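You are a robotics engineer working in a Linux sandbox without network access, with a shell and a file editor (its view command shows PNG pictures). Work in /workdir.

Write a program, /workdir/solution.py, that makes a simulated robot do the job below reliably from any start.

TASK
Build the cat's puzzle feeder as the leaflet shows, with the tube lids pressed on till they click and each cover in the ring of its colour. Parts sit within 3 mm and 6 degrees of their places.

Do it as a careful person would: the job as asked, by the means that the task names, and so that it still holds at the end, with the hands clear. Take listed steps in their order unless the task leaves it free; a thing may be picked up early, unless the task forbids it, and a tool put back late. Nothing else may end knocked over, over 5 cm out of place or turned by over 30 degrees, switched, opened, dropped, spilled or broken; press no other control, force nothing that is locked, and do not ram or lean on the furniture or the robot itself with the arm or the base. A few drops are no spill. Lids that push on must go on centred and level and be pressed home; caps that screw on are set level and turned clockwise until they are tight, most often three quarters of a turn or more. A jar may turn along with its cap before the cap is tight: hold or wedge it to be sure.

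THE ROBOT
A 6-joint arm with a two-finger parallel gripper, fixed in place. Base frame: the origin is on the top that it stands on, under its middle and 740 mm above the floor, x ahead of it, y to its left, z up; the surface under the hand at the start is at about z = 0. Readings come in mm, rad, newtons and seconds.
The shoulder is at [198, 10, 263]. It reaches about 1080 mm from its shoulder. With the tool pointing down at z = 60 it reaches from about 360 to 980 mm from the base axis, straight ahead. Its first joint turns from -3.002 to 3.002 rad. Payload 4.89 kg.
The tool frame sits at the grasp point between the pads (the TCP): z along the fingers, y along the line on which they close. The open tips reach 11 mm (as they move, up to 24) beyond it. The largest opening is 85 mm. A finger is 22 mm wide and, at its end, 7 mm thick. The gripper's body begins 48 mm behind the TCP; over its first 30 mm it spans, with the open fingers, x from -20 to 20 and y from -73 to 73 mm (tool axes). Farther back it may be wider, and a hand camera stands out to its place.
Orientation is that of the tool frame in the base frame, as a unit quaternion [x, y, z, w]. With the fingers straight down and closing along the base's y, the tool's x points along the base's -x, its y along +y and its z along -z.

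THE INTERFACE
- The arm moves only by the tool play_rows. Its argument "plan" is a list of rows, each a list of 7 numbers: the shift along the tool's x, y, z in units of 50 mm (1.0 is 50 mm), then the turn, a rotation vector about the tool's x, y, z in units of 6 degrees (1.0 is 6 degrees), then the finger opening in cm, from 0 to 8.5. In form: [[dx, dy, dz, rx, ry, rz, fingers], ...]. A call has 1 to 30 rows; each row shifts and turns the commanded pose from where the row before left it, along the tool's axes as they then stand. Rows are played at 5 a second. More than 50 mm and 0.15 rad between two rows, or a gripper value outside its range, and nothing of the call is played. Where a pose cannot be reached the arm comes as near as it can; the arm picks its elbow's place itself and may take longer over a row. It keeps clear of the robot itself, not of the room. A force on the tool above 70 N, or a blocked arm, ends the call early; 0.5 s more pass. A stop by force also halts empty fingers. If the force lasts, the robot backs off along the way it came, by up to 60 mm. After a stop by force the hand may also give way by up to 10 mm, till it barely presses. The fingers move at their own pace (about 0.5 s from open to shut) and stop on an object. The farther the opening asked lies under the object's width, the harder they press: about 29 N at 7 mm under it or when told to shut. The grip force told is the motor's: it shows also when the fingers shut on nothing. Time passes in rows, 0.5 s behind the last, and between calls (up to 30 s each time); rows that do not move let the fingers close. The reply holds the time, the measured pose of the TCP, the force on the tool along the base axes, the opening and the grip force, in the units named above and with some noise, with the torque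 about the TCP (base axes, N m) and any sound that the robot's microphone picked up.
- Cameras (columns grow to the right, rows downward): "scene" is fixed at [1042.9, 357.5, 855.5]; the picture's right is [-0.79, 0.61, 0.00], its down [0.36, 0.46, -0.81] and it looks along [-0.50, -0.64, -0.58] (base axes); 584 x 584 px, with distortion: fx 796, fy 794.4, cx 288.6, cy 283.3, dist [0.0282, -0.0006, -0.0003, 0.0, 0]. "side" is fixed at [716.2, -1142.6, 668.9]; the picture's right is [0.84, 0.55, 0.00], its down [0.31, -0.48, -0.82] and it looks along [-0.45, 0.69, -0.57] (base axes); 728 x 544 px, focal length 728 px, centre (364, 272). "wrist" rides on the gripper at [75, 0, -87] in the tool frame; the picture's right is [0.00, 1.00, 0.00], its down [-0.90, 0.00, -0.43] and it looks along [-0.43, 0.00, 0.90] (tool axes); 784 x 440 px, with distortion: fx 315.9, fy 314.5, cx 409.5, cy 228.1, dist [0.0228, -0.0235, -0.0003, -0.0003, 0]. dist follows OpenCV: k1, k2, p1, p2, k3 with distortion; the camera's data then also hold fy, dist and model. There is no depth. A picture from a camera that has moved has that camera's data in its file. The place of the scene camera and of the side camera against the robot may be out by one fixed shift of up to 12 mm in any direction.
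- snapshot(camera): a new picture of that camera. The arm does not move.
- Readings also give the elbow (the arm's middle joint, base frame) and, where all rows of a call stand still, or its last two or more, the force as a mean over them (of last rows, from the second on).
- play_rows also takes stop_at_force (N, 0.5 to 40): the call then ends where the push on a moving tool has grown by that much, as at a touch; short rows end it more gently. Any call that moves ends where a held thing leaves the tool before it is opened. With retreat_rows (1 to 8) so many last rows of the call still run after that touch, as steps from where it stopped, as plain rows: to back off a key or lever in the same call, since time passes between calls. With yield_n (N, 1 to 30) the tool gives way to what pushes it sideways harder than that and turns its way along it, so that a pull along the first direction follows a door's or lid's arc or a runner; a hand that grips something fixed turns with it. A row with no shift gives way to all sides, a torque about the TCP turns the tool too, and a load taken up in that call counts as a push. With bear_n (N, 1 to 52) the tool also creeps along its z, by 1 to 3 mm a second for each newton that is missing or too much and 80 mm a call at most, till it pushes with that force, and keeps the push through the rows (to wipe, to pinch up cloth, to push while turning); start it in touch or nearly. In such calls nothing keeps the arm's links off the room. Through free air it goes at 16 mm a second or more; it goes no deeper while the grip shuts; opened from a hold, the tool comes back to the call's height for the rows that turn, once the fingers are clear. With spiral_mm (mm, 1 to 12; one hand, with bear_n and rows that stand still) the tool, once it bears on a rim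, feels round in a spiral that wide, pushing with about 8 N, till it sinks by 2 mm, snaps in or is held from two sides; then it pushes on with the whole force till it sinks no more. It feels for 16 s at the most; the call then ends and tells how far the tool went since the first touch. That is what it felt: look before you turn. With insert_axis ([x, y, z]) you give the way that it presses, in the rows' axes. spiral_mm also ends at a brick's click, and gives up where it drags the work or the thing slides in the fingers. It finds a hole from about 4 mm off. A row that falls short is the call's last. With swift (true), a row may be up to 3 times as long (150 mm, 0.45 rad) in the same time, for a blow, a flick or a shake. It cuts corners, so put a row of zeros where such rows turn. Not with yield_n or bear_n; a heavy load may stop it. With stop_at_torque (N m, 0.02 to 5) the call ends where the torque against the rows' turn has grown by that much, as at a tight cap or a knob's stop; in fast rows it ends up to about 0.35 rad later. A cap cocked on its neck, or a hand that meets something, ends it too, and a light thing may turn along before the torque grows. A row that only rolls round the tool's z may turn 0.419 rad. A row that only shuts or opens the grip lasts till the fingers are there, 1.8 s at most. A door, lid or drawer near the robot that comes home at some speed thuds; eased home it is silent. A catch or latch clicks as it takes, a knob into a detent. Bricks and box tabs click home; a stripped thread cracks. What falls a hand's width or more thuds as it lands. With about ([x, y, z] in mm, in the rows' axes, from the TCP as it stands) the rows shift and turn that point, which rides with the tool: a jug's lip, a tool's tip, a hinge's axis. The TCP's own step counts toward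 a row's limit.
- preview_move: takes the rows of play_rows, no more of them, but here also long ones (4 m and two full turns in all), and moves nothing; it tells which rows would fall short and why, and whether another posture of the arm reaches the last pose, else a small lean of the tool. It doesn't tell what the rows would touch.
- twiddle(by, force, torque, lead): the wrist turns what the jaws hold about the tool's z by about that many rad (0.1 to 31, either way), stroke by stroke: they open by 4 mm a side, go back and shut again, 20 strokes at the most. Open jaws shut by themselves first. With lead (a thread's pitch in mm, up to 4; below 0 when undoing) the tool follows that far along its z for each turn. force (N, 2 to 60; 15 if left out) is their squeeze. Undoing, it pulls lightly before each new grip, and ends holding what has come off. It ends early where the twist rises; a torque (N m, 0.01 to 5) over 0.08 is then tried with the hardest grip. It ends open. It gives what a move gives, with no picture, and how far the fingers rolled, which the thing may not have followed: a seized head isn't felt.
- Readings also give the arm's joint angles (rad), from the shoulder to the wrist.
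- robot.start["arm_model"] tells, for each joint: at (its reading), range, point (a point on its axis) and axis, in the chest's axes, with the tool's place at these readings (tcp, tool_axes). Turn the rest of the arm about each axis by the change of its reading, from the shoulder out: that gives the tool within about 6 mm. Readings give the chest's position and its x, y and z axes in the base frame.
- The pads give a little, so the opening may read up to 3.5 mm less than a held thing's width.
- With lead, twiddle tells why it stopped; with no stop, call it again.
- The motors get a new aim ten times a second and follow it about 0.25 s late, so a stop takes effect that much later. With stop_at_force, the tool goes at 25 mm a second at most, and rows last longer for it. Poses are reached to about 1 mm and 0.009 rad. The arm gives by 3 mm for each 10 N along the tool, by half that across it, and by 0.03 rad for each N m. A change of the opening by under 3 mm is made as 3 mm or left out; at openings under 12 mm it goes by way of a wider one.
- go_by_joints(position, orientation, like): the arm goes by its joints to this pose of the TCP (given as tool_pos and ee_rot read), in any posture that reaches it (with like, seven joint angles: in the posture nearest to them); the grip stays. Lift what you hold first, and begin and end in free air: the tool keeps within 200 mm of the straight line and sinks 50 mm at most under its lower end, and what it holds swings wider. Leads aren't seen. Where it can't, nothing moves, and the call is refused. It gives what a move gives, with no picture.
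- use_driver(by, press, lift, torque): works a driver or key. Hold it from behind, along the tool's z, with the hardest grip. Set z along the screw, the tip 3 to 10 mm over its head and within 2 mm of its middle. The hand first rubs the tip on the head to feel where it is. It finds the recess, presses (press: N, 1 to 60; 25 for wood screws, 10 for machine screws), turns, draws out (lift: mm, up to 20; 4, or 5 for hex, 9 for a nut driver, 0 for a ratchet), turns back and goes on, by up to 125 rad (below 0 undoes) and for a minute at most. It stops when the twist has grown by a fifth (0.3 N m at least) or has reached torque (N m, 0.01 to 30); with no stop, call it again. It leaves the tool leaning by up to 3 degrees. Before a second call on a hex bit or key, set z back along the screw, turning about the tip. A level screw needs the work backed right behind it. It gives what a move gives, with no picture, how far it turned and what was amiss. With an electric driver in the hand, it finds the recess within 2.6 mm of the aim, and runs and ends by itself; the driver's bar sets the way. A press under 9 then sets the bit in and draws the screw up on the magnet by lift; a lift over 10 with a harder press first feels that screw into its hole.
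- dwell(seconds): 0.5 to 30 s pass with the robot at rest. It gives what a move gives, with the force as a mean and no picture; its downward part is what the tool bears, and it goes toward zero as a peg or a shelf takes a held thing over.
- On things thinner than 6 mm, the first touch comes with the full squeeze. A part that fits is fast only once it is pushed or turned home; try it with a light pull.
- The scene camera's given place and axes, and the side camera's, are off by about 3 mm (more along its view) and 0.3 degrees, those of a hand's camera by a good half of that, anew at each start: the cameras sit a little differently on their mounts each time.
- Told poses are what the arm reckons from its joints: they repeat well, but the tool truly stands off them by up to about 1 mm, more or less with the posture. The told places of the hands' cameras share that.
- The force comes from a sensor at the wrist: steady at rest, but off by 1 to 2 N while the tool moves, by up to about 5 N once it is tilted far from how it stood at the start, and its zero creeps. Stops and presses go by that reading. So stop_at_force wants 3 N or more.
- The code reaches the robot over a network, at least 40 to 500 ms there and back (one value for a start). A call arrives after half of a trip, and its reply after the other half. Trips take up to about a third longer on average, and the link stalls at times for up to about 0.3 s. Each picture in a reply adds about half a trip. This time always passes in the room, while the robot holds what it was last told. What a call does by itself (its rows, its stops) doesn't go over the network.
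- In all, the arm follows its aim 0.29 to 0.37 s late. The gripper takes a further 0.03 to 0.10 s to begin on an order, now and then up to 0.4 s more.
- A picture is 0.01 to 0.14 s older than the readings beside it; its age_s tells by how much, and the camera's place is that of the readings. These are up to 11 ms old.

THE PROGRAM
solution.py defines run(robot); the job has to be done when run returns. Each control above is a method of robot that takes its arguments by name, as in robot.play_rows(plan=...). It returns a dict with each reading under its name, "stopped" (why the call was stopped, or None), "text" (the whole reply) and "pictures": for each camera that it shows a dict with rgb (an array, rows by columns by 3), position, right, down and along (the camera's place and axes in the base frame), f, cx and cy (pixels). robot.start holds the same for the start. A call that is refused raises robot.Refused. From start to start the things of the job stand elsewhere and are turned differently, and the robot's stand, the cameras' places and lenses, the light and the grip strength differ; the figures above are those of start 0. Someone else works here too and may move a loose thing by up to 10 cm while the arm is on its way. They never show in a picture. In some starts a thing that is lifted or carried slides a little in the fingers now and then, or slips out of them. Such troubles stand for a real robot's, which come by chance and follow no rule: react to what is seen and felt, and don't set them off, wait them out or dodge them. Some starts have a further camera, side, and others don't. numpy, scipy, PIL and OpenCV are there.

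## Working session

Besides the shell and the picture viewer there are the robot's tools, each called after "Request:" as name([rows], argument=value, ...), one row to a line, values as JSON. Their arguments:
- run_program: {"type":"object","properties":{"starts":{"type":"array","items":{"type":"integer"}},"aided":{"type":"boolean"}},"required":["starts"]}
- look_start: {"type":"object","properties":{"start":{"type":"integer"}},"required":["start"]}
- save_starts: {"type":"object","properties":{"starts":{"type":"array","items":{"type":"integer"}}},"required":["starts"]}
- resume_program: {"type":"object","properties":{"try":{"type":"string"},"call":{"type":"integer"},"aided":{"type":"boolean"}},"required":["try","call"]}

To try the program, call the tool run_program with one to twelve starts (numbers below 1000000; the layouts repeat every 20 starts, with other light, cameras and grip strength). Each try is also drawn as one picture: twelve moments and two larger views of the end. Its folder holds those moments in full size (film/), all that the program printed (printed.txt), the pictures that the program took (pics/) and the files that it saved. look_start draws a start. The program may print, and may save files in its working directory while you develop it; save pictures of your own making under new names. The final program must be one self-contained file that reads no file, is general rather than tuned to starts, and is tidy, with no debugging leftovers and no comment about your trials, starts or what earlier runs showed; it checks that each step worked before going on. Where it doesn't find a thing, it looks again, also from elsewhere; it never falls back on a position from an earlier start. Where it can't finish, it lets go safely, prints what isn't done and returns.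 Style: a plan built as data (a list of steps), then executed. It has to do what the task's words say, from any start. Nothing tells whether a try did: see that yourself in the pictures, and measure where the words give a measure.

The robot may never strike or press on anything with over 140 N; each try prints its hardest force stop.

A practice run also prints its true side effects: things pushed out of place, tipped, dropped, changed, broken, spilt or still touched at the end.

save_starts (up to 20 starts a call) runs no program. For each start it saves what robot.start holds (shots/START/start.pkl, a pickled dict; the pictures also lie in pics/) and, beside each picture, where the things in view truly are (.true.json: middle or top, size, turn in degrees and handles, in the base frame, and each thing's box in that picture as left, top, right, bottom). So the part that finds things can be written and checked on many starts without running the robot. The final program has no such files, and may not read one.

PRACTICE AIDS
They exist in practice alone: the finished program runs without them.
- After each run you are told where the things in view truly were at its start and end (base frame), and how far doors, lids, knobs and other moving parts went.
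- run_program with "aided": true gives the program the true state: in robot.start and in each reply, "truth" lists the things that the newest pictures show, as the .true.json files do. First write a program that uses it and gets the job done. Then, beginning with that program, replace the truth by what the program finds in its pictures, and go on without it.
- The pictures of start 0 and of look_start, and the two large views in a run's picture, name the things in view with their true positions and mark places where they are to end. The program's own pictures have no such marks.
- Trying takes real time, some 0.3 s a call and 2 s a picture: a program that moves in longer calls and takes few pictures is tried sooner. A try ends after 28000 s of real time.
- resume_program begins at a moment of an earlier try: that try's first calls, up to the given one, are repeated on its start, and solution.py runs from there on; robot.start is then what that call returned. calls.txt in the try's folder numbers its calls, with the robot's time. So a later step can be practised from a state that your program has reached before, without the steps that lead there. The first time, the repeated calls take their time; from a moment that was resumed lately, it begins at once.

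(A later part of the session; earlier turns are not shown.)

View /workdir/tmp/a.png

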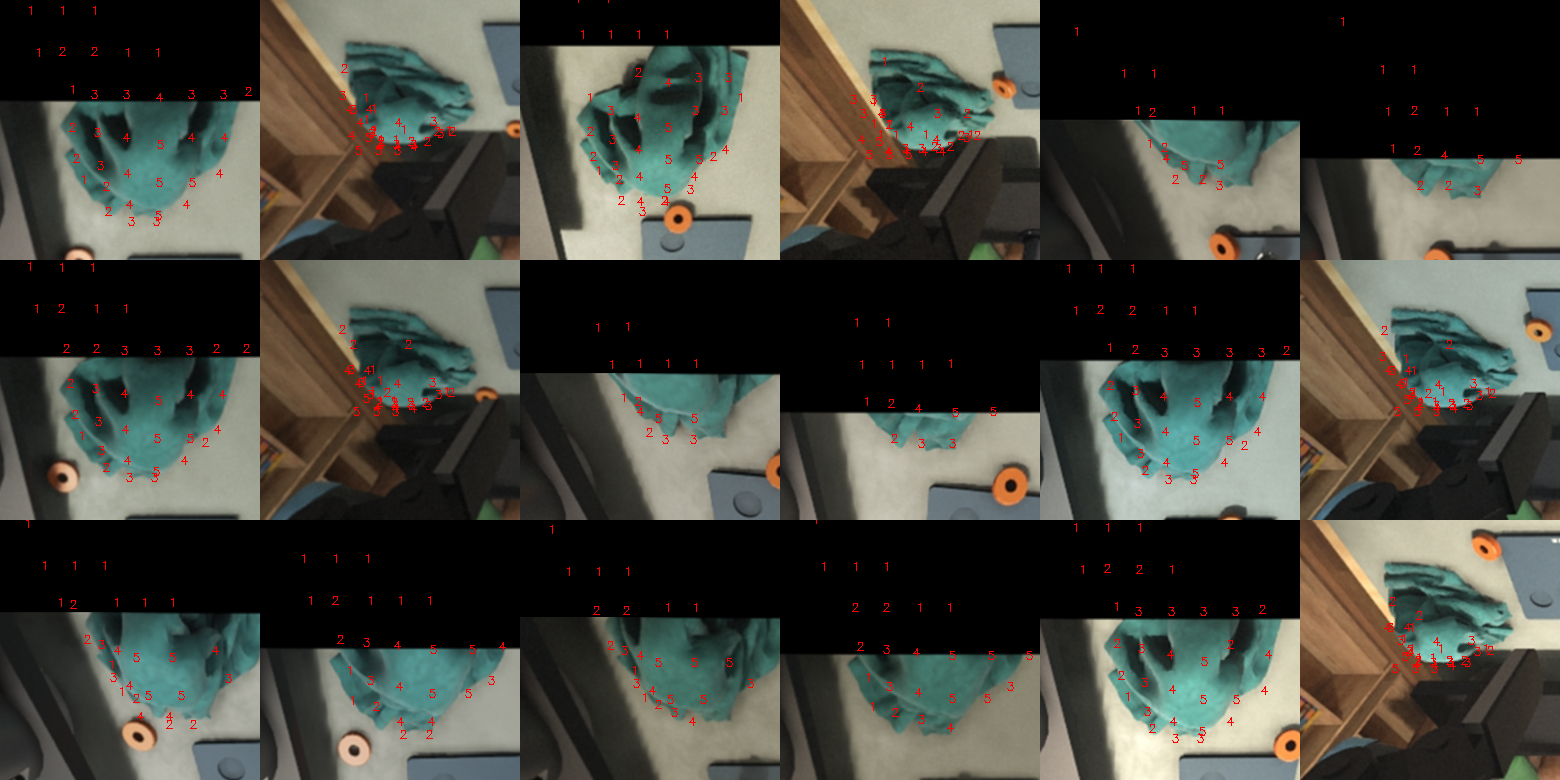

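```bash
cd /workdir; ls; wc -l src/*.py; cat src/80_build.py
```

```text
build.sh
common.py
cover.py
dev.py
devlib.py
devres.py
devrun.py
devworld.py
ds.py
e1.py
e2.py
e3.py
e4.py
ed.py
feas.py
fm.py
mk.sh
mkres.py
mont.py
pics
runs
rv.py
shots
sm.sh
sol.py
solution.py
src
start0
t1.py
t10.py
t11.py
t12.py
t13.py
t14.py
t15.py
t16.py
t17.py
t18.py
t19.py
t2.py
t20.py
t21.py
t3.py
t4.py
t5.py
t6.py
t7.py
t8.py
t9.py
tmp
x1.py
x2.py
x3.py
x4.py
  120 src/10_head.py
  224 src/20_shapes.py
  114 src/30_view.py
  109 src/40_fit.py
  188 src/45_find.py
  203 src/50_kin.py
  139 src/60_arm.py
  196 src/70_bench.py
  115 src/75_grip.py
  452 src/80_build.py
 1860 total

# ---------------------------------------------------------------- the steps

@dataclass(eq=False)
class Step:
    """One part to go into one seat."""
    name: str
    shape: Shape
    seat: np.ndarray            # in the frame of the base
    needs: tuple = ()           # the steps whose parts carry this one
    part: Thing = None          # the part that sits there, once the step is done
    tries: int = 0


def make_plan(ring_colours):
    """The steps in the leaflet's order."""
    forks = [Step(f"fork {i + 1}", FORK, shift(*slot, SLOT_FLOOR)) for i, slot in enumerate(SLOTS)]
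    gaps = [np.mean(pair, 0) for pair in zip(SLOTS, SLOTS[1:])]
    tubes = [Step(f"tube {i + 1}", TUBE, shift(*gap, TUBE_FOOT), tuple(forks[i:i + 2]))
             for i, gap in enumerate(gaps)]
    lids = [Step(f"lid {i + 1}", LID, shift(*gap, LID_FOOT), (tubes[i],)) for i, gap in enumerate(gaps)]
    covers = [Step(shape.name, shape, shift(*WELLS[ring_colours.index(colour)], COVER_FOOT))
              for colour, shape in COVERS.items()]
    return forks + tubes + lids + covers


# offsets from the measured seat, tried in turn where a part lands beside it
HOPS = 1.5 * np.array([(0, 0), (1, 0), (-1, 0), (0, 1), (0, -1), (1, 1), (-1, 1), (-1, -1), (1, -1),
                       (2, 0), (-2, 0), (0, 2), (0, -2)])

# A lid is hooked over its tube's rim with one side low, drawn up against it and then levelled.
# Offset toward the low side, height over the rim and tilt:
HOOK = [(5, 9, 15), (5, 2.8, 15), (-1, 2.8, 15), (-1.3, 1.2, 13), (-1.3, 0, 9), (-1.3, -1.5, 3),
        (-1.3, -3, 0), (-1, -5, 0)]

STEP_TRIES, TROUBLE_LIMIT = 8, 30


class Builder:
    def __init__(self, robot):
        self.arm = Arm(robot)
        self.bench = Bench(self.arm)
        self.steps = []

    # ---- getting ready

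    def prepare(self):
        """Finds everything, fits the camera on the base and reads its rings."""
        arm, bench = self.arm, self.bench
        arm.rise(max(370 - arm.aim[2, 3], 0), 30)
        for _ in range(2):
            bench.survey()
            if not bench.missing():
                break
        views = bench.around(bench.base.middle, (230, 330, 230, 330, 230, 330))
        if not bench.measure(bench.base, views):
            raise Trouble("the base has moved", bench.base.middle)
        bench.calibrate(bench.base, views)
        note("mount", difference(pose(), arm.mount.error)[:3], np.degrees(difference(pose(), arm.mount.error)[3:]), len(views))
        self.steps = make_plan(bench.ring_colours(views))

    def seat_of(self, step):
        """Where a step's part belongs; a lid goes where its tube hangs."""
        if step.shape is LID:
            return step.needs[0].part.pose @ shift(z=LID_FOOT - TUBE_FOOT)
        return self.bench.base.pose @ step.seat

    # ---- taking a part

    def choose_part(self, step):
        """The nearest loose part for a step that can be gripped."""
        for again in (False, True):
            if again:
                self.bench.survey()
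            seat = self.seat_of(step)
            loose = [thing for thing in self.bench.all(step.shape) if not thing.placed]
            for thing in sorted(loose, key=lambda thing: distance(thing.pose, seat) + 100 * thing.tries):
                if choose_grip(self.bench, thing, seat):
                    return thing
        step.tries += 2
        raise Trouble(f"no {step.shape.name} within reach")

    def approach(self, load):
        """Two views of a part, the second from where the hand waits to take it."""
        arm, bench = self.arm, self.bench
        tool = load.thing.pose @ inverse(load.hold)
        arm.fingers(load.width + SPARE_OPENING)
        sides = np.array([tool @ shift(z=-back) @ turn(Z, roll)
                          for back in (140, 100, 190) for roll in (90, -90, 135, -135, 50, -50, 0)])
        sides = sides[np.argsort(np.arange(len(sides)) // 2 + roll_cost(arm, sides), kind="stable")]
        others, middle = bench.solids(load.thing) + STAND, load.thing.middle[None]
        open_sides = [side for side in sides
                      if not any(solid.hides(middle, (side @ arm.mount.told)[:3, 3])[0] for solid in others)]
        views = bench.tour([open_sides or sides])
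        bench.go(tool @ shift(z=-HOVER))
        return views + [arm.look()]

    def examine(self, thing, seat):
        """Measures a part from close by and stops before it. Returns the grip to take."""
        bench = self.bench
        load = choose_grip(bench, thing, seat)
        for _ in range(3):
            if load is None:
                break
            views = self.approach(load)
            if not (bench.measure(thing, views) and bench.confirms(thing, views[-1])):
                raise Trouble(f"the {thing.shape.name} is not where it was seen", thing.middle, thing)
            thing.checked = True
            bench.check_neighbours(thing, views)
            load = choose_grip(bench, thing, seat)
            if load and distance(thing.pose @ inverse(load.hold) @ shift(z=-HOVER), self.arm.aim) < 40:
                return load
        raise Trouble(f"no grip on the {thing.shape.name}", thing.middle)

    def pick(self, thing, seat):
        arm = self.arm
        thing.tries += 1
        load = self.examine(thing, seat)
        tool = thing.pose @ inverse(load.hold)
        note("grip", thing, "lean", 180 - tilt(tool), "rel", 180 - tilt(load.hold), "hold", load.hold[:3, 3])
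        arm.fingers(load.width + SPARE_OPENING)
        self.bench.go(tool @ shift(z=-HOVER))
        if arm.line(tool, 4.5, stop_at_force=5) and distance(arm.tool, tool) > 2.5:
            arm.line(tool @ shift(z=-HOVER), 10)
            raise Trouble(f"the fingers met something before the {thing.shape.name}", thing.middle)
        arm.fingers(load.width - 9)
        note("closed", arm.width, difference(tool, arm.tool)[:3])
        if not -4.5 < arm.width - load.width < 2.5:
            self.release(load)
            raise Trouble(f"the fingers did not shut on the {thing.shape.name}", thing.middle, thing)
        load.hold = inverse(arm.tool) @ thing.pose
        load.hold[1, 3] = 0
        load.taken, arm.load, thing.tries = load.hold, load, 0
        arm.rise(25, 6)

    def release(self, load):
        """Opens the fingers and draws them back along their length."""
        arm = self.arm
        if arm.load:
            load.thing.pose, arm.load = arm.tool @ load.hold, None
        arm.fingers(load.width + SPARE_OPENING)
        arm.line(arm.aim @ shift(z=-HOVER), 15)

    def look_in_hand(self):
        """Measures how the part lies in the fingers. Returns a view of all else.

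        One view tells depth poorly, so the depth of the hold is kept unless it has plainly slid.
        """
        arm, load = self.arm, self.arm.load
        shape, picture = load.thing.shape, arm.picture()
        view = View(picture, arm.mount, arm.width)
        held, pinch = view.tool @ load.taken, view.tool @ shift(z=finger_reach(load.width) - 8)
        steady = locate(shape, held, [view], [], (2, 0.5, 0.02, 0.1, 0.2, 1), pinch)
        moves = np.array([shift(x, 0, z) for x in range(-12, 13, 2) for z in range(-6, 25, 2)])
        swings = np.array([turn(Y, angle) for angle in range(-30, 31, 2)])
        guesses = pinch @ (moves[:, None] @ swings).reshape(-1, 4, 4) @ inverse(pinch) @ held
        guesses = guesses[np.argsort(-likeness(shape.thinned(90), guesses, [view], 2.0))[:3]]
        slid = max((locate(shape, guess, [view], [], (3, 0.5, 3, 0.5, 3, 2), pinch) for guess in guesses),
                   key=lambda found: found.score)
        apart = difference(steady.pose, slid.pose)
        plain = slid.score > steady.score + 0.06 and (abs(apart[2]) > 3 or np.linalg.norm(apart[3:5]) > 0.06)
        found = slid if plain else steady
        note("in hand", steady.score, slid.score, "SLID" if plain else "", "change", (inverse(view.tool) @ found.pose - load.taken)[:3, 3], np.degrees(difference(held, found.pose)[3:]), "apart", apart[:3], np.degrees(apart[3:]))
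        if found.score > 0.5 * shape.sure:
            load.hold = inverse(view.tool) @ found.pose
            if plain:
                load.taken, load.doubtful = load.hold, True
        return arm.look(picture)

    def set_down(self):
        """Stands the held part on a free spot of the table."""
        arm, bench, load = self.arm, self.bench, self.arm.load
        for _ in range(3):
            place = staging(bench, load, arm.aim[:3, 3] * [1, 1, 0])
            if place is None:
                raise Trouble(f"no place to set the {load.thing.shape.name} down")
            note("stage at", place[:3, 3], tilt(place))
            bench.go(shift(z=40) @ place @ inverse(load.hold))
            self.look_in_hand()
            tool = place @ inverse(load.hold)
            if bench.space(arm.width, [load.thing]).room_at([tool])[0] > 0:
                break
        arm.line(shift(z=30) @ tool, 10)
        if not arm.line(shift(z=8) @ tool, 3, stop_at_force=4):
            arm.sink(tool, 18, stop_at_force=3.5)
        note("set down", arm.tool[2, 3] - tool[2, 3])
        self.release(load)
        load.thing.pose = shift(*load.thing.pose[:2, 3]) @ turn(Z, heading(load.thing.pose))
        if tilt(place) > 5:
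            bench.forget(load.thing)
            bench.search(load.thing.middle)

    # ---- seating a part

    def aim_at(self, step, spin, views):
        """Measures the held part and its seat. Returns the tool pose that brings them together."""
        arm, bench = self.arm, self.bench
        views.append(self.look_in_hand())
        carrier = step.needs[0].part if step.shape is LID else bench.base
        there = bench.measure(carrier, views[-2:], flat=True) or bench.confirms(carrier, views[-1])
        if arm.load.doubtful or not there:
            arm.rise(max(CARRY - (arm.aim @ arm.load.hold)[2, 3], 20))
            if there:
                raise Trouble(f"the {step.shape.name} has slid in the fingers")
            raise Trouble(f"the {carrier.shape.name} has moved", carrier.middle)
        return self.seat_of(step) @ spin @ inverse(arm.load.hold)

    def feel_in(self, step, tool):
        """Lowers the held part, and anew a little aside where it lands short. Returns if it is in."""
        arm, entry = self.arm, step.shape.entry
        for hop in HOPS:
            line = shift(*tool[:2, :2] @ hop) @ tool
            arm.line(shift(z=entry + 4) @ line, 8)
            arm.sink(line, entry + 7, stop_at_force=4)
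            note("lower", hop, arm.tool[:3, 3] - line[:3, 3], np.array(arm.reading["ft_force"]))
            if 1.5 < arm.tool[2, 3] - tool[2, 3] < entry - 0.5:
                self.push(line, 8, 0.5)
            short = arm.tool[2, 3] - tool[2, 3]
            if short < 0.45 * entry or short > entry + 3:
                break
            arm.rise(entry + 4 - short)
        return short < 0.45 * entry

    def hook_on(self, step, tool, turns):
        """Hooks the held lid onto its tube and brings both to their place. Returns if it is on."""
        arm, base = self.arm, self.bench.base.pose
        aside = (inverse(base @ step.seat) @ self.seat_of(step))[:2, 3]
        lifted = shift(z=LID.entry) @ tool
        rim_ = pose((lifted @ arm.load.hold)[:3, 3]) @ turn(Z, heading(base))
        space = self.bench.space(arm.width, [arm.load.thing, step.needs[0].part])
        paths = []
        for yaw in ([0, 180] if aside[0] > 1 else [180, 0]) + [90, 270]:
            low_side = rim_ @ turn(Z, yaw)
            paths.append([low_side @ shift(x, 0, z) @ turn(Y, angle) @ inverse(low_side) @ lifted
                          for x, z, angle in HOOK])
        paths = [path for path in paths if space.room_at(path).min() > 0] or [[shift(z=4) @ lifted]]
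        path = paths[turns % len(paths)]
        home = shift(*-base[:2, :2] @ np.clip(aside, (-2.5, -0.5), (2.5, 0.5))) @ tool
        arm.line(shift(z=6) @ path[0], 6)
        arm.follow(path + [shift(z=3) @ home, home], stop_at_force=3.5)
        note("hook", len(paths), aside, arm.tool[:3, 3] - home[:3, 3], np.array(arm.reading["ft_force"]), arm.clicked)
        if arm.clicked or arm.tool[2, 3] - tool[2, 3] < 2.7:
            return True
        arm.rise(14, 3)
        return False

    def insert(self, step):
        """Brings the held part over its seat and lowers it in."""
        arm, load = self.arm, self.arm.load
        seat = seating(self.bench, load, self.seat_of(step), step.shape is LID)
        spin, views = inverse(self.seat_of(step)) @ seat, []
        above, near = shift(z=max(CARRY - seat[2, 3], 50)), shift(z=step.shape.entry + 12)
        self.bench.go(above @ seat @ inverse(load.hold))
        tool = self.aim_at(step, spin, views)
        arm.line(above @ tool)
        arm.clicked = False
        for turns in range(3 if step.shape is LID else 1):
            if arm.line(near @ tool, 5, stop_at_force=5):
                break
            tool = self.aim_at(step, spin, views)
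            if self.hook_on(step, tool, turns) if step.shape is LID else self.feel_in(step, tool):
                return
        arm.line(above @ tool, 12)
        load.doubtful = True
        raise Trouble(f"{step.name} does not go in", seat[:3, 3])

    def push(self, line, force, lowest):
        """Presses down with growing force till a click or a height over the line's pose, and eases off."""
        arm, start = self.arm, self.arm.aim
        while not arm.clicked and arm.tool[2, 3] - line[2, 3] > lowest and distance(start, arm.aim) < 20 + force / 4:
            arm.sink(line, 1.6)
            felt = np.array(arm.reading["ft_force"])
            note("push", arm.tool[:3, 3] - line[:3, 3], felt, arm.clicked)
            if felt[2] > force or np.linalg.norm(felt[:2]) > 5 + felt[2] / 20:
                break
        arm.line(pose((*line[:2, 3], arm.tool[2, 3]), line[:3, :3]))

    def press_lid(self, lid):
        """Presses a lid home with the finger tips, unless it stands too high to be on straight."""
        arm = self.arm
        arm.fingers(22)
        top = shift(*lid.pose[:2, 3], LID_FOOT + LID_HEIGHT + finger_reach(22)) @ hand(heading(arm.aim) + 180)
        arm.line(shift(z=14) @ top, 15)
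        arm.sink(top, 18, stop_at_force=4)
        note("press", arm.tool[:3, 3] - top[:3, 3], arm.clicked)
        if arm.tool[2, 3] - top[2, 3] < 3:
            self.push(top, 54, -4)
        arm.rise(HOVER)

    # ---- checking

    def in_seat(self, step, part):
        """Whether a part, as measured, is where a step wants it."""
        seat, middle = self.bench.base.pose @ step.seat, shift(*step.shape.middle)
        turned = (heading(part.pose) - heading(seat) + 90) % 180 - 90 if step.shape.period else 0.0
        off = difference(seat @ middle, part.pose @ middle)[:3]
        note("in seat", step.name, off, tilt(part.pose), turned)
        return np.linalg.norm(off) < 2.8 and max(tilt(part.pose), abs(turned)) < 5.5

    def accept(self, step, part):
        step.part, part.placed = part, True
        part.pose = levelled(part.pose)
        part.pose[2, 3] = self.seat_of(step)[2, 3]

    def inspect(self, step, part):
        """Whether a part that has just been let go sits in its seat; in doubt it looks all round."""
        arm, bench = self.arm, self.bench
        bench.go(shift(z=15) @ arm.aim)
        views = [arm.look()]
        views += bench.tour([[shift(z=up) @ arm.aim @ turn(Z, roll) for up in (0, 50) for roll in (70, -70)]])
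        for again in (False, True):
            if again:
                views = bench.around(part.middle, (230, 230, 230))
            bench.measure(bench.base, views)
            seen = bench.measure(part, views)
            if seen and self.in_seat(step, part):
                return True
        if not seen:
            raise Trouble(f"{step.name} is not in its seat", part.middle, part)
        return False

    def audit(self, views):
        """Notes parts in open seats, and reopens the steps whose parts have left theirs."""
        bench = self.bench
        for step in self.steps:
            if not step.part and step.shape in bench.missing() and all(need.part for need in step.needs):
                seat = self.seat_of(step)
                guesses = [seat] + [seat @ shift(z=4) @ turn(axis, 15) for axis in (X, Y, -X, -Y)]
                found = max((locate_resting(step.shape, guess, views, bench.solids() + STAND) for guess in guesses),
                            key=lambda found: found.score)
                note("audit", step.name, found)
                if found.score > step.shape.sure and not overlaps(found, bench.all(step.shape)):
                    bench.things.append(found)
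                    if step.shape is not LID and self.in_seat(step, found):
                        self.accept(step, found)
        for step in self.steps:
            part = step.part
            if part and not self.carries(step) and len(shown := bench.shown(part, views)) > 1:
                seen = bench.measure(part, shown)
                if seen and (self.in_seat(step, part) or step.shape is LID):
                    self.accept(step, part)
                else:
                    step.part, part.placed = None, False
                    if not seen:
                        bench.forget(part)

    def carries(self, step):
        """Whether some part sits on this step's part, rightly or not."""
        held = self.arm.load.thing if self.arm.load else None
        return any(thing is not held and distance(thing.pose, self.seat_of(later)) < 20
                   for later in self.steps if step in later.needs for thing in self.bench.all(later.shape))

    # ---- the whole job

    def fetch(self, step):
        """Gets a part into a hold from which it can be seated, by way of the table if need be."""
        arm = self.arm
        for _ in range(6):
            if not arm.load:
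                self.pick(self.choose_part(step), self.seat_of(step))
            self.look_in_hand()
            load = arm.load
            if load.thing.shape is step.shape and not load.doubtful:
                if seating(self.bench, load, self.seat_of(step)) is not None:
                    return load
            self.set_down()
        raise Trouble(f"no hold from which {step.name} can be seated")

    def do(self, step):
        load = self.fetch(step)
        self.insert(step)
        self.release(load)
        part = load.thing
        if step.shape is LID and not self.arm.clicked:
            self.press_lid(part)
        part.pose = levelled(part.pose)
        part.pose[2, 3] = self.seat_of(step)[2, 3]
        seated = self.inspect(step, part)
        if not (self.arm.clicked if step.shape is LID else seated):
            raise Trouble(f"{step.name} does not sit right", part.middle)
        self.accept(step, part)

    def look_into(self, point):
        """Gets the hand clear and brings what is known about a place up to date."""
        arm, bench = self.arm, self.bench
        if not arm.load:
            arm.fingers(max(arm.opening, arm.width + 8))
        if bench.space().room_along(arm.aim, shift(z=60) @ arm.aim) > -3:
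            arm.rise(60)
        views = bench.search(point)
        if not bench.all(BASE):
            bench.survey()
        self.audit(views)
        if bench.missing():
            bench.survey()

    def next_step(self):
        for step in self.steps:
            if not step.part and step.tries < STEP_TRIES and all(need.part for need in step.needs):
                return step
        return None

    def build(self):
        """Works through the plan, taking up a step anew after trouble, and checks the result."""
        bench, doubt, troubles = self.bench, None, 0
        while troubles < TROUBLE_LIMIT:
            try:
                if doubt is not None:
                    point, doubt = doubt, None
                    self.look_into(point)
                if not self.steps:
                    self.prepare()
                while step := self.next_step():
                    step.tries += 1
                    note("STEP", step.name, step.tries)
                    self.do(step)
                if self.arm.load:
                    self.set_down()
                views = bench.around(bench.base.middle + 50 * Z, (290, 290, 290))
                if not bench.measure(bench.base, views):
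                    raise Trouble("the base has moved", bench.base.middle)
                self.audit(views)
                if not self.next_step():
                    return
            except Trouble as trouble:
                note("TROUBLE", trouble)
                print(trouble)
                doubt, troubles = trouble.near, troubles + 1
                if trouble.lost in bench.things:
                    bench.forget(trouble.lost)

    def stand_back(self):
        """Lets go of a part that is still held, just over the table, and lifts the hand clear."""
        arm = self.arm
        try:
            if arm.load:
                arm.line(shift(z=-arm.aim[2, 3]) @ arm.aim, 4, stop_at_force=4)
                self.release(arm.load)
            self.bench.go(pose((470, -480, 340)) @ hand(-90))
        except Trouble as trouble:
            print(trouble)


def run(robot):
    builder = Builder(robot)
    builder.build()
    builder.stand_back()
    if not builder.steps:
        print("not done: anything, for the base was not found")
    for step in builder.steps:
        if not step.part:
            print("not done:", step.name)
```

```bash
cd /workdir; cat src/75_grip.py src/60_arm.py
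```

```text
# ---------------------------------------------------------------- choosing grips

SPARE_OPENING = 12.0        # how much wider than a part the fingers come down
HOVER = 60.0                # how far back the hand waits before it takes a part


@cache
def holds(shape):
    """All ways to hold a shape: its poses in the tool frame, the widths, and what each costs."""
    rows = []
    for choice, (width, yaws, height, depths) in enumerate(shape.pinches):
        for lean in np.arange(-180, 180, 7.5):
            for rank, depth in enumerate(depths):
                for offset in (0, -7.5, 7.5) if lean else (0,):
                    tool = turn(Y, 180 + lean) @ shift(offset, 0, depth - finger_reach(width))
                    cost = 2 * (lean != 0) + 3 * (abs(lean) > shape.slant) + abs(lean) / 30
                    cost += 1.2 * rank + abs(offset) / 10 + 3 * choice
                    rows += [(inverse(shift(z=height) @ turn(Z, yaw) @ tool), width, cost) for yaw in yaws]
    return [np.array(column) for column in zip(*rows)]


def turns_of(shape):
    """The turns about its own axis that leave a part as good as before."""
    return np.array([turn(Z, angle) for angle in np.arange(0, 360, shape.period or 15)])


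def least_room(space, tools, moves):
    """The least clearance of each tool pose over some moves, given as functions of the poses."""
    room = np.full(len(tools), np.inf)
    for move in moves:
        open_ = room > 0
        if open_.any():
            room[open_] = np.minimum(room[open_], space.room_at(move(tools[open_])))
    return room


def upward(*heights):
    return [lambda tools, height=height: shift(z=height) @ tools for height in heights]


def backward(*lengths):
    return [lambda tools, length=length: tools @ shift(z=-length) for length in lengths]


def roll_cost(arm, tools):
    """A small cost for turning the wrist far."""
    q = arm.kinematics.joints(np.concatenate([arm.aim[None], tools]))
    return np.nan_to_num(np.abs(q[1:, 5] - q[0, 5]) / 4, nan=1.0)


def seating(bench, load, seat, carrier=None):
    """The pose, among those as good as the seat, in which the hand sets a part in best; or None."""
    if 180 - tilt(load.hold) > load.thing.shape.slant or tilt(load.thing.pose) > 6:
        return None
    seats = seat @ turns_of(load.thing.shape)
    tools = seats @ inverse(load.hold)
    space = bench.space(load.width + SPARE_OPENING, without=[load.thing])
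    room = least_room(space, tools, upward(0, 20, 50, 90))
    cost = roll_cost(bench.arm, tools) - np.minimum(room, 8) / 2
    if carrier:
        cost += 12 * np.abs(tools[:, :3, 1] @ seat[:3, 0])
    cost[room < 2] = np.inf
    return seats[np.argmin(cost)] if np.isfinite(cost).any() else None


def staging(bench, load, near):
    """A pose on the bare table in which the hand can leave a part to stand upright; or None."""
    shape = load.thing.shape
    cells = grid(((200, 581), (-860, -99)), 20)
    clearance = np.min([solid.distance(cells + z * Z) for z in (5, 80) for solid in bench.solids(load.thing) + STAND], 0)
    radius = np.linalg.norm(cells - bench.arm.kinematics.origin * [1, 1, 0], axis=1)
    cost = np.linalg.norm(cells - near, axis=1) / 8 - np.minimum(clearance, 110)
    cost[(clearance < 55) | (radius < 400) | (radius > 850)] = np.inf
    space = bench.space(load.width + SPARE_OPENING, without=[load.thing])
    hinge = load.hold[1, :3]
    for topple in shape.topples:
        stances = np.array([turn(Z, yaw) @ turn(hinge, side * topple) for yaw in ALL_ROUND for side in (1, -1)])
        stances[:, 2, 3] = -transform(stances, shape.hull)[..., 2].min(1)
        for index in np.argsort(cost)[:120:8]:
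            if np.isfinite(cost[index]):
                places = shift(*cells[index]) @ stances
                tools = places @ inverse(load.hold)
                room = least_room(space, tools, upward(0, 40) + backward(25, HOVER))
                if room.max() > 1.5:
                    return places[np.argmax(np.minimum(room, 10) - 100 * (room <= 1.5) - roll_cost(bench.arm, tools))]
    return None


def choose_grip(bench, thing, seat):
    """The best hold on a thing from which it can be seated, or else stood upright; or None."""
    poses, widths, costs = holds(thing.shape)
    tools = thing.pose @ inverse(poses)
    lean = np.degrees(np.arccos(np.clip(-tools[:, 2, 2], -1, 1)))
    costs = costs + lean / 20 + 6 * np.abs(tools[:, 2, 1]) + roll_cost(bench.arm, tools)
    order = np.argsort(costs)
    order = order[(lean[order] < 85) & ~np.isnan(bench.arm.kinematics.joints(tools[order])[:, 0])]
    for first in range(0, len(order), 100):
        batch = order[first:first + 100]
        room, ease = np.zeros((2, len(batch)))
        for width in set(widths[batch]):
            same = widths[batch] == width
            wide, shut = bench.space(width + SPARE_OPENING), bench.space(width, without=[thing])
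            room[same] = least_room(wide, tools[batch[same]], backward(0, 12, 25, 40, HOVER))
            same &= room > 1.5
            if same.any():
                room[same] = least_room(shut, tools[batch[same]], upward(0, 12, 25))
                ease[same] = bench.space(width + SPARE_OPENING, without=[thing]).room_at(shift(z=8) @ tools[batch[same]])
        ranked = np.argsort(costs[batch] - 0.4 * np.minimum(ease, 9))
        for index in batch[ranked[room[ranked] > 1.5]][:8]:
            load = Load(thing, poses[index], widths[index])
            if seating(bench, load, seat) is not None or staging(bench, load, thing.middle) is not None:
                return load
    return None


# ---------------------------------------------------------------- moving the arm

class Trouble(Exception):
    """A step did not go as meant. near is a point round which to look, lost a thing that is gone."""

    def __init__(self, text, near=None, lost=None):
        super().__init__(text)
        self.near, self.lost = near, lost


@dataclass
class Load:
    """A part in the fingers: its pose in the tool frame and the width at which it is held."""
    thing: Thing
    hold: np.ndarray
    width: float
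    taken: np.ndarray = None    # the hold in which it was picked up, or to which it has slid
    doubtful: bool = False      # it has slid or would not go in, so the hold is not well known

    @property
    def balls(self):
        balls = self.thing.shape.balls
        return np.c_[transform(self.hold, balls[:, :3]), balls[:, 3]]


class Arm:
    """Moves the tool to poses in the base frame."""

    def __init__(self, robot):
        self.robot, self.reading = robot, robot.start
        self.kinematics = Kinematics(robot.start)
        self.aim = self.tool
        self.opening = min(self.width, 85.0)
        self.load = None
        self.clicked = False
        self.mount = Mount(inverse(self.tool) @ camera_pose(robot.start["pictures"]["wrist"]))

    @property
    def tool(self):
        return pose(self.reading["tool_pos"], Rotation.from_quat(self.reading["ee_rot"]).as_matrix())

    @property
    def width(self):
        return self.reading["grip_width"]

    def rows(self, poses):
        steps = [difference(a, b) for a, b in zip([self.aim, *poses], poses)]
        return [[*map(float, step[:3] / 50), *map(float, np.degrees(step[3:]) / 6), self.opening / 10]
                for step in steps]

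    def play(self, poses, **options):
        """Plays one row for each pose. Returns whether a touch that was asked for ended it."""
        while poses:
            batch, poses = poses[:30], poses[30:]
            try:
                self.reading = self.robot.play_rows(plan=self.rows(batch), **options)
            except self.robot.Refused as refusal:
                raise Trouble(f"a move was refused: {refusal}") from refusal
            self.clicked |= "snap" in str(self.reading.get("heard"))
            stopped = self.reading["stopped"] or ""
            touched = "as much as was asked" in stopped
            if touched:
                way = unit(batch[-1][:3, 3] - [self.aim, *batch][-2][:3, 3])
                self.aim = shift(*way * (way @ (self.tool - batch[-1])[:3, 3])) @ batch[-1]
            else:
                self.aim = self.tool if stopped else batch[-1]
            if self.load and self.width < self.load.width - 5:
                thing, self.load = self.load.thing, None
                raise Trouble(f"the {thing.shape.name} slipped out", self.tool[:3, 3], thing)
            if touched:
                return True
            if "left the tool" in stopped:
                poses = batch[np.argmin([distance(tool, self.aim) for tool in batch]):] + poses
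            elif stopped:
                raise Trouble(stopped, self.tool[:3, 3])
        return False

    def line(self, goal, step=25.0, **options):
        change = difference(self.aim, goal)
        count = int(max(np.linalg.norm(change[:3]) / step, np.linalg.norm(change[3:]) / 0.12)) + 1
        return self.play([between(self.aim, goal, (i + 1) / count) for i in range(count)], **options)

    def rise(self, height, step=15.0):
        self.line(shift(z=height) @ self.aim, step)

    def miss(self, tool):
        """The level shift by which the foot of the load, or else the TCP, stands beside its place."""
        foot = self.load.hold if self.load else pose()
        return shift(*((tool - self.tool) @ foot)[:2, 3])

    def sink(self, line, depth, **options):
        """Goes slowly down the vertical through a pose, taking up what the arm stands beside it."""
        start = self.miss(line) @ self.aim
        depths = np.linspace(0, depth, max(int(depth / 1.5), 1) + 1)[1:]
        return self.play([shift(z=-down) @ start for down in depths], **options)

    def follow(self, corners, **options):
        """Goes slowly from corner to corner, taking up what the arm stands beside the first."""
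        self.line(corners[0], 6)
        miss, poses = self.miss(corners[0]), []
        for a, b in zip(corners, corners[1:]):
            change = difference(a, b)
            count = int(max(np.linalg.norm(change[:3]) / 1.3, np.linalg.norm(change[3:]) / 0.04, 1))
            poses += [miss @ between(a, b, (i + 1) / count) for i in range(count)]
        return self.play(poses, **options)

    def travel(self, goal, space):
        """Goes to a pose on a way that keeps clear of everything known."""
        corners = space.way(self.aim, goal)
        if corners is None:
            raise Trouble("no clear way")
        poses = []
        for a, b in zip(corners, corners[1:]):
            fine = self.kinematics.chain(np.linspace(a, b, 400 if np.abs(b - a).max() > 1e-4 else 0))[0]
            for index, tool in enumerate(fine):
                last = poses[-1] if poses else self.aim
                turned = np.arccos(np.clip((np.sum(last[:3, :3] * tool[:3, :3]) - 1) / 2, -1, 1))
                if distance(last, tool) > (26 if self.load else 36) or turned > 0.125 or index == len(fine) - 1:
                    poses.append(tool)
        self.play(poses + [goal])
        if distance(self.tool, goal) > 2.5:
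            self.aim = self.tool
            self.line(goal)

    def fingers(self, opening):
        opening = float(np.clip(opening, 0, 85))
        if abs(opening - self.opening) > 0.5:
            self.opening = opening
            self.play([self.aim])

    def picture(self):
        return self.robot.snapshot(camera="wrist")["pictures"]["wrist"]

    def look(self, picture=None):
        """A view in which the gripper and what it holds are masked."""
        hidden = [solid.moved(self.load.hold).hull() for solid in self.load.thing.shape.solids] if self.load else []
        return View(picture or self.picture(), self.mount, self.width, hidden)
```

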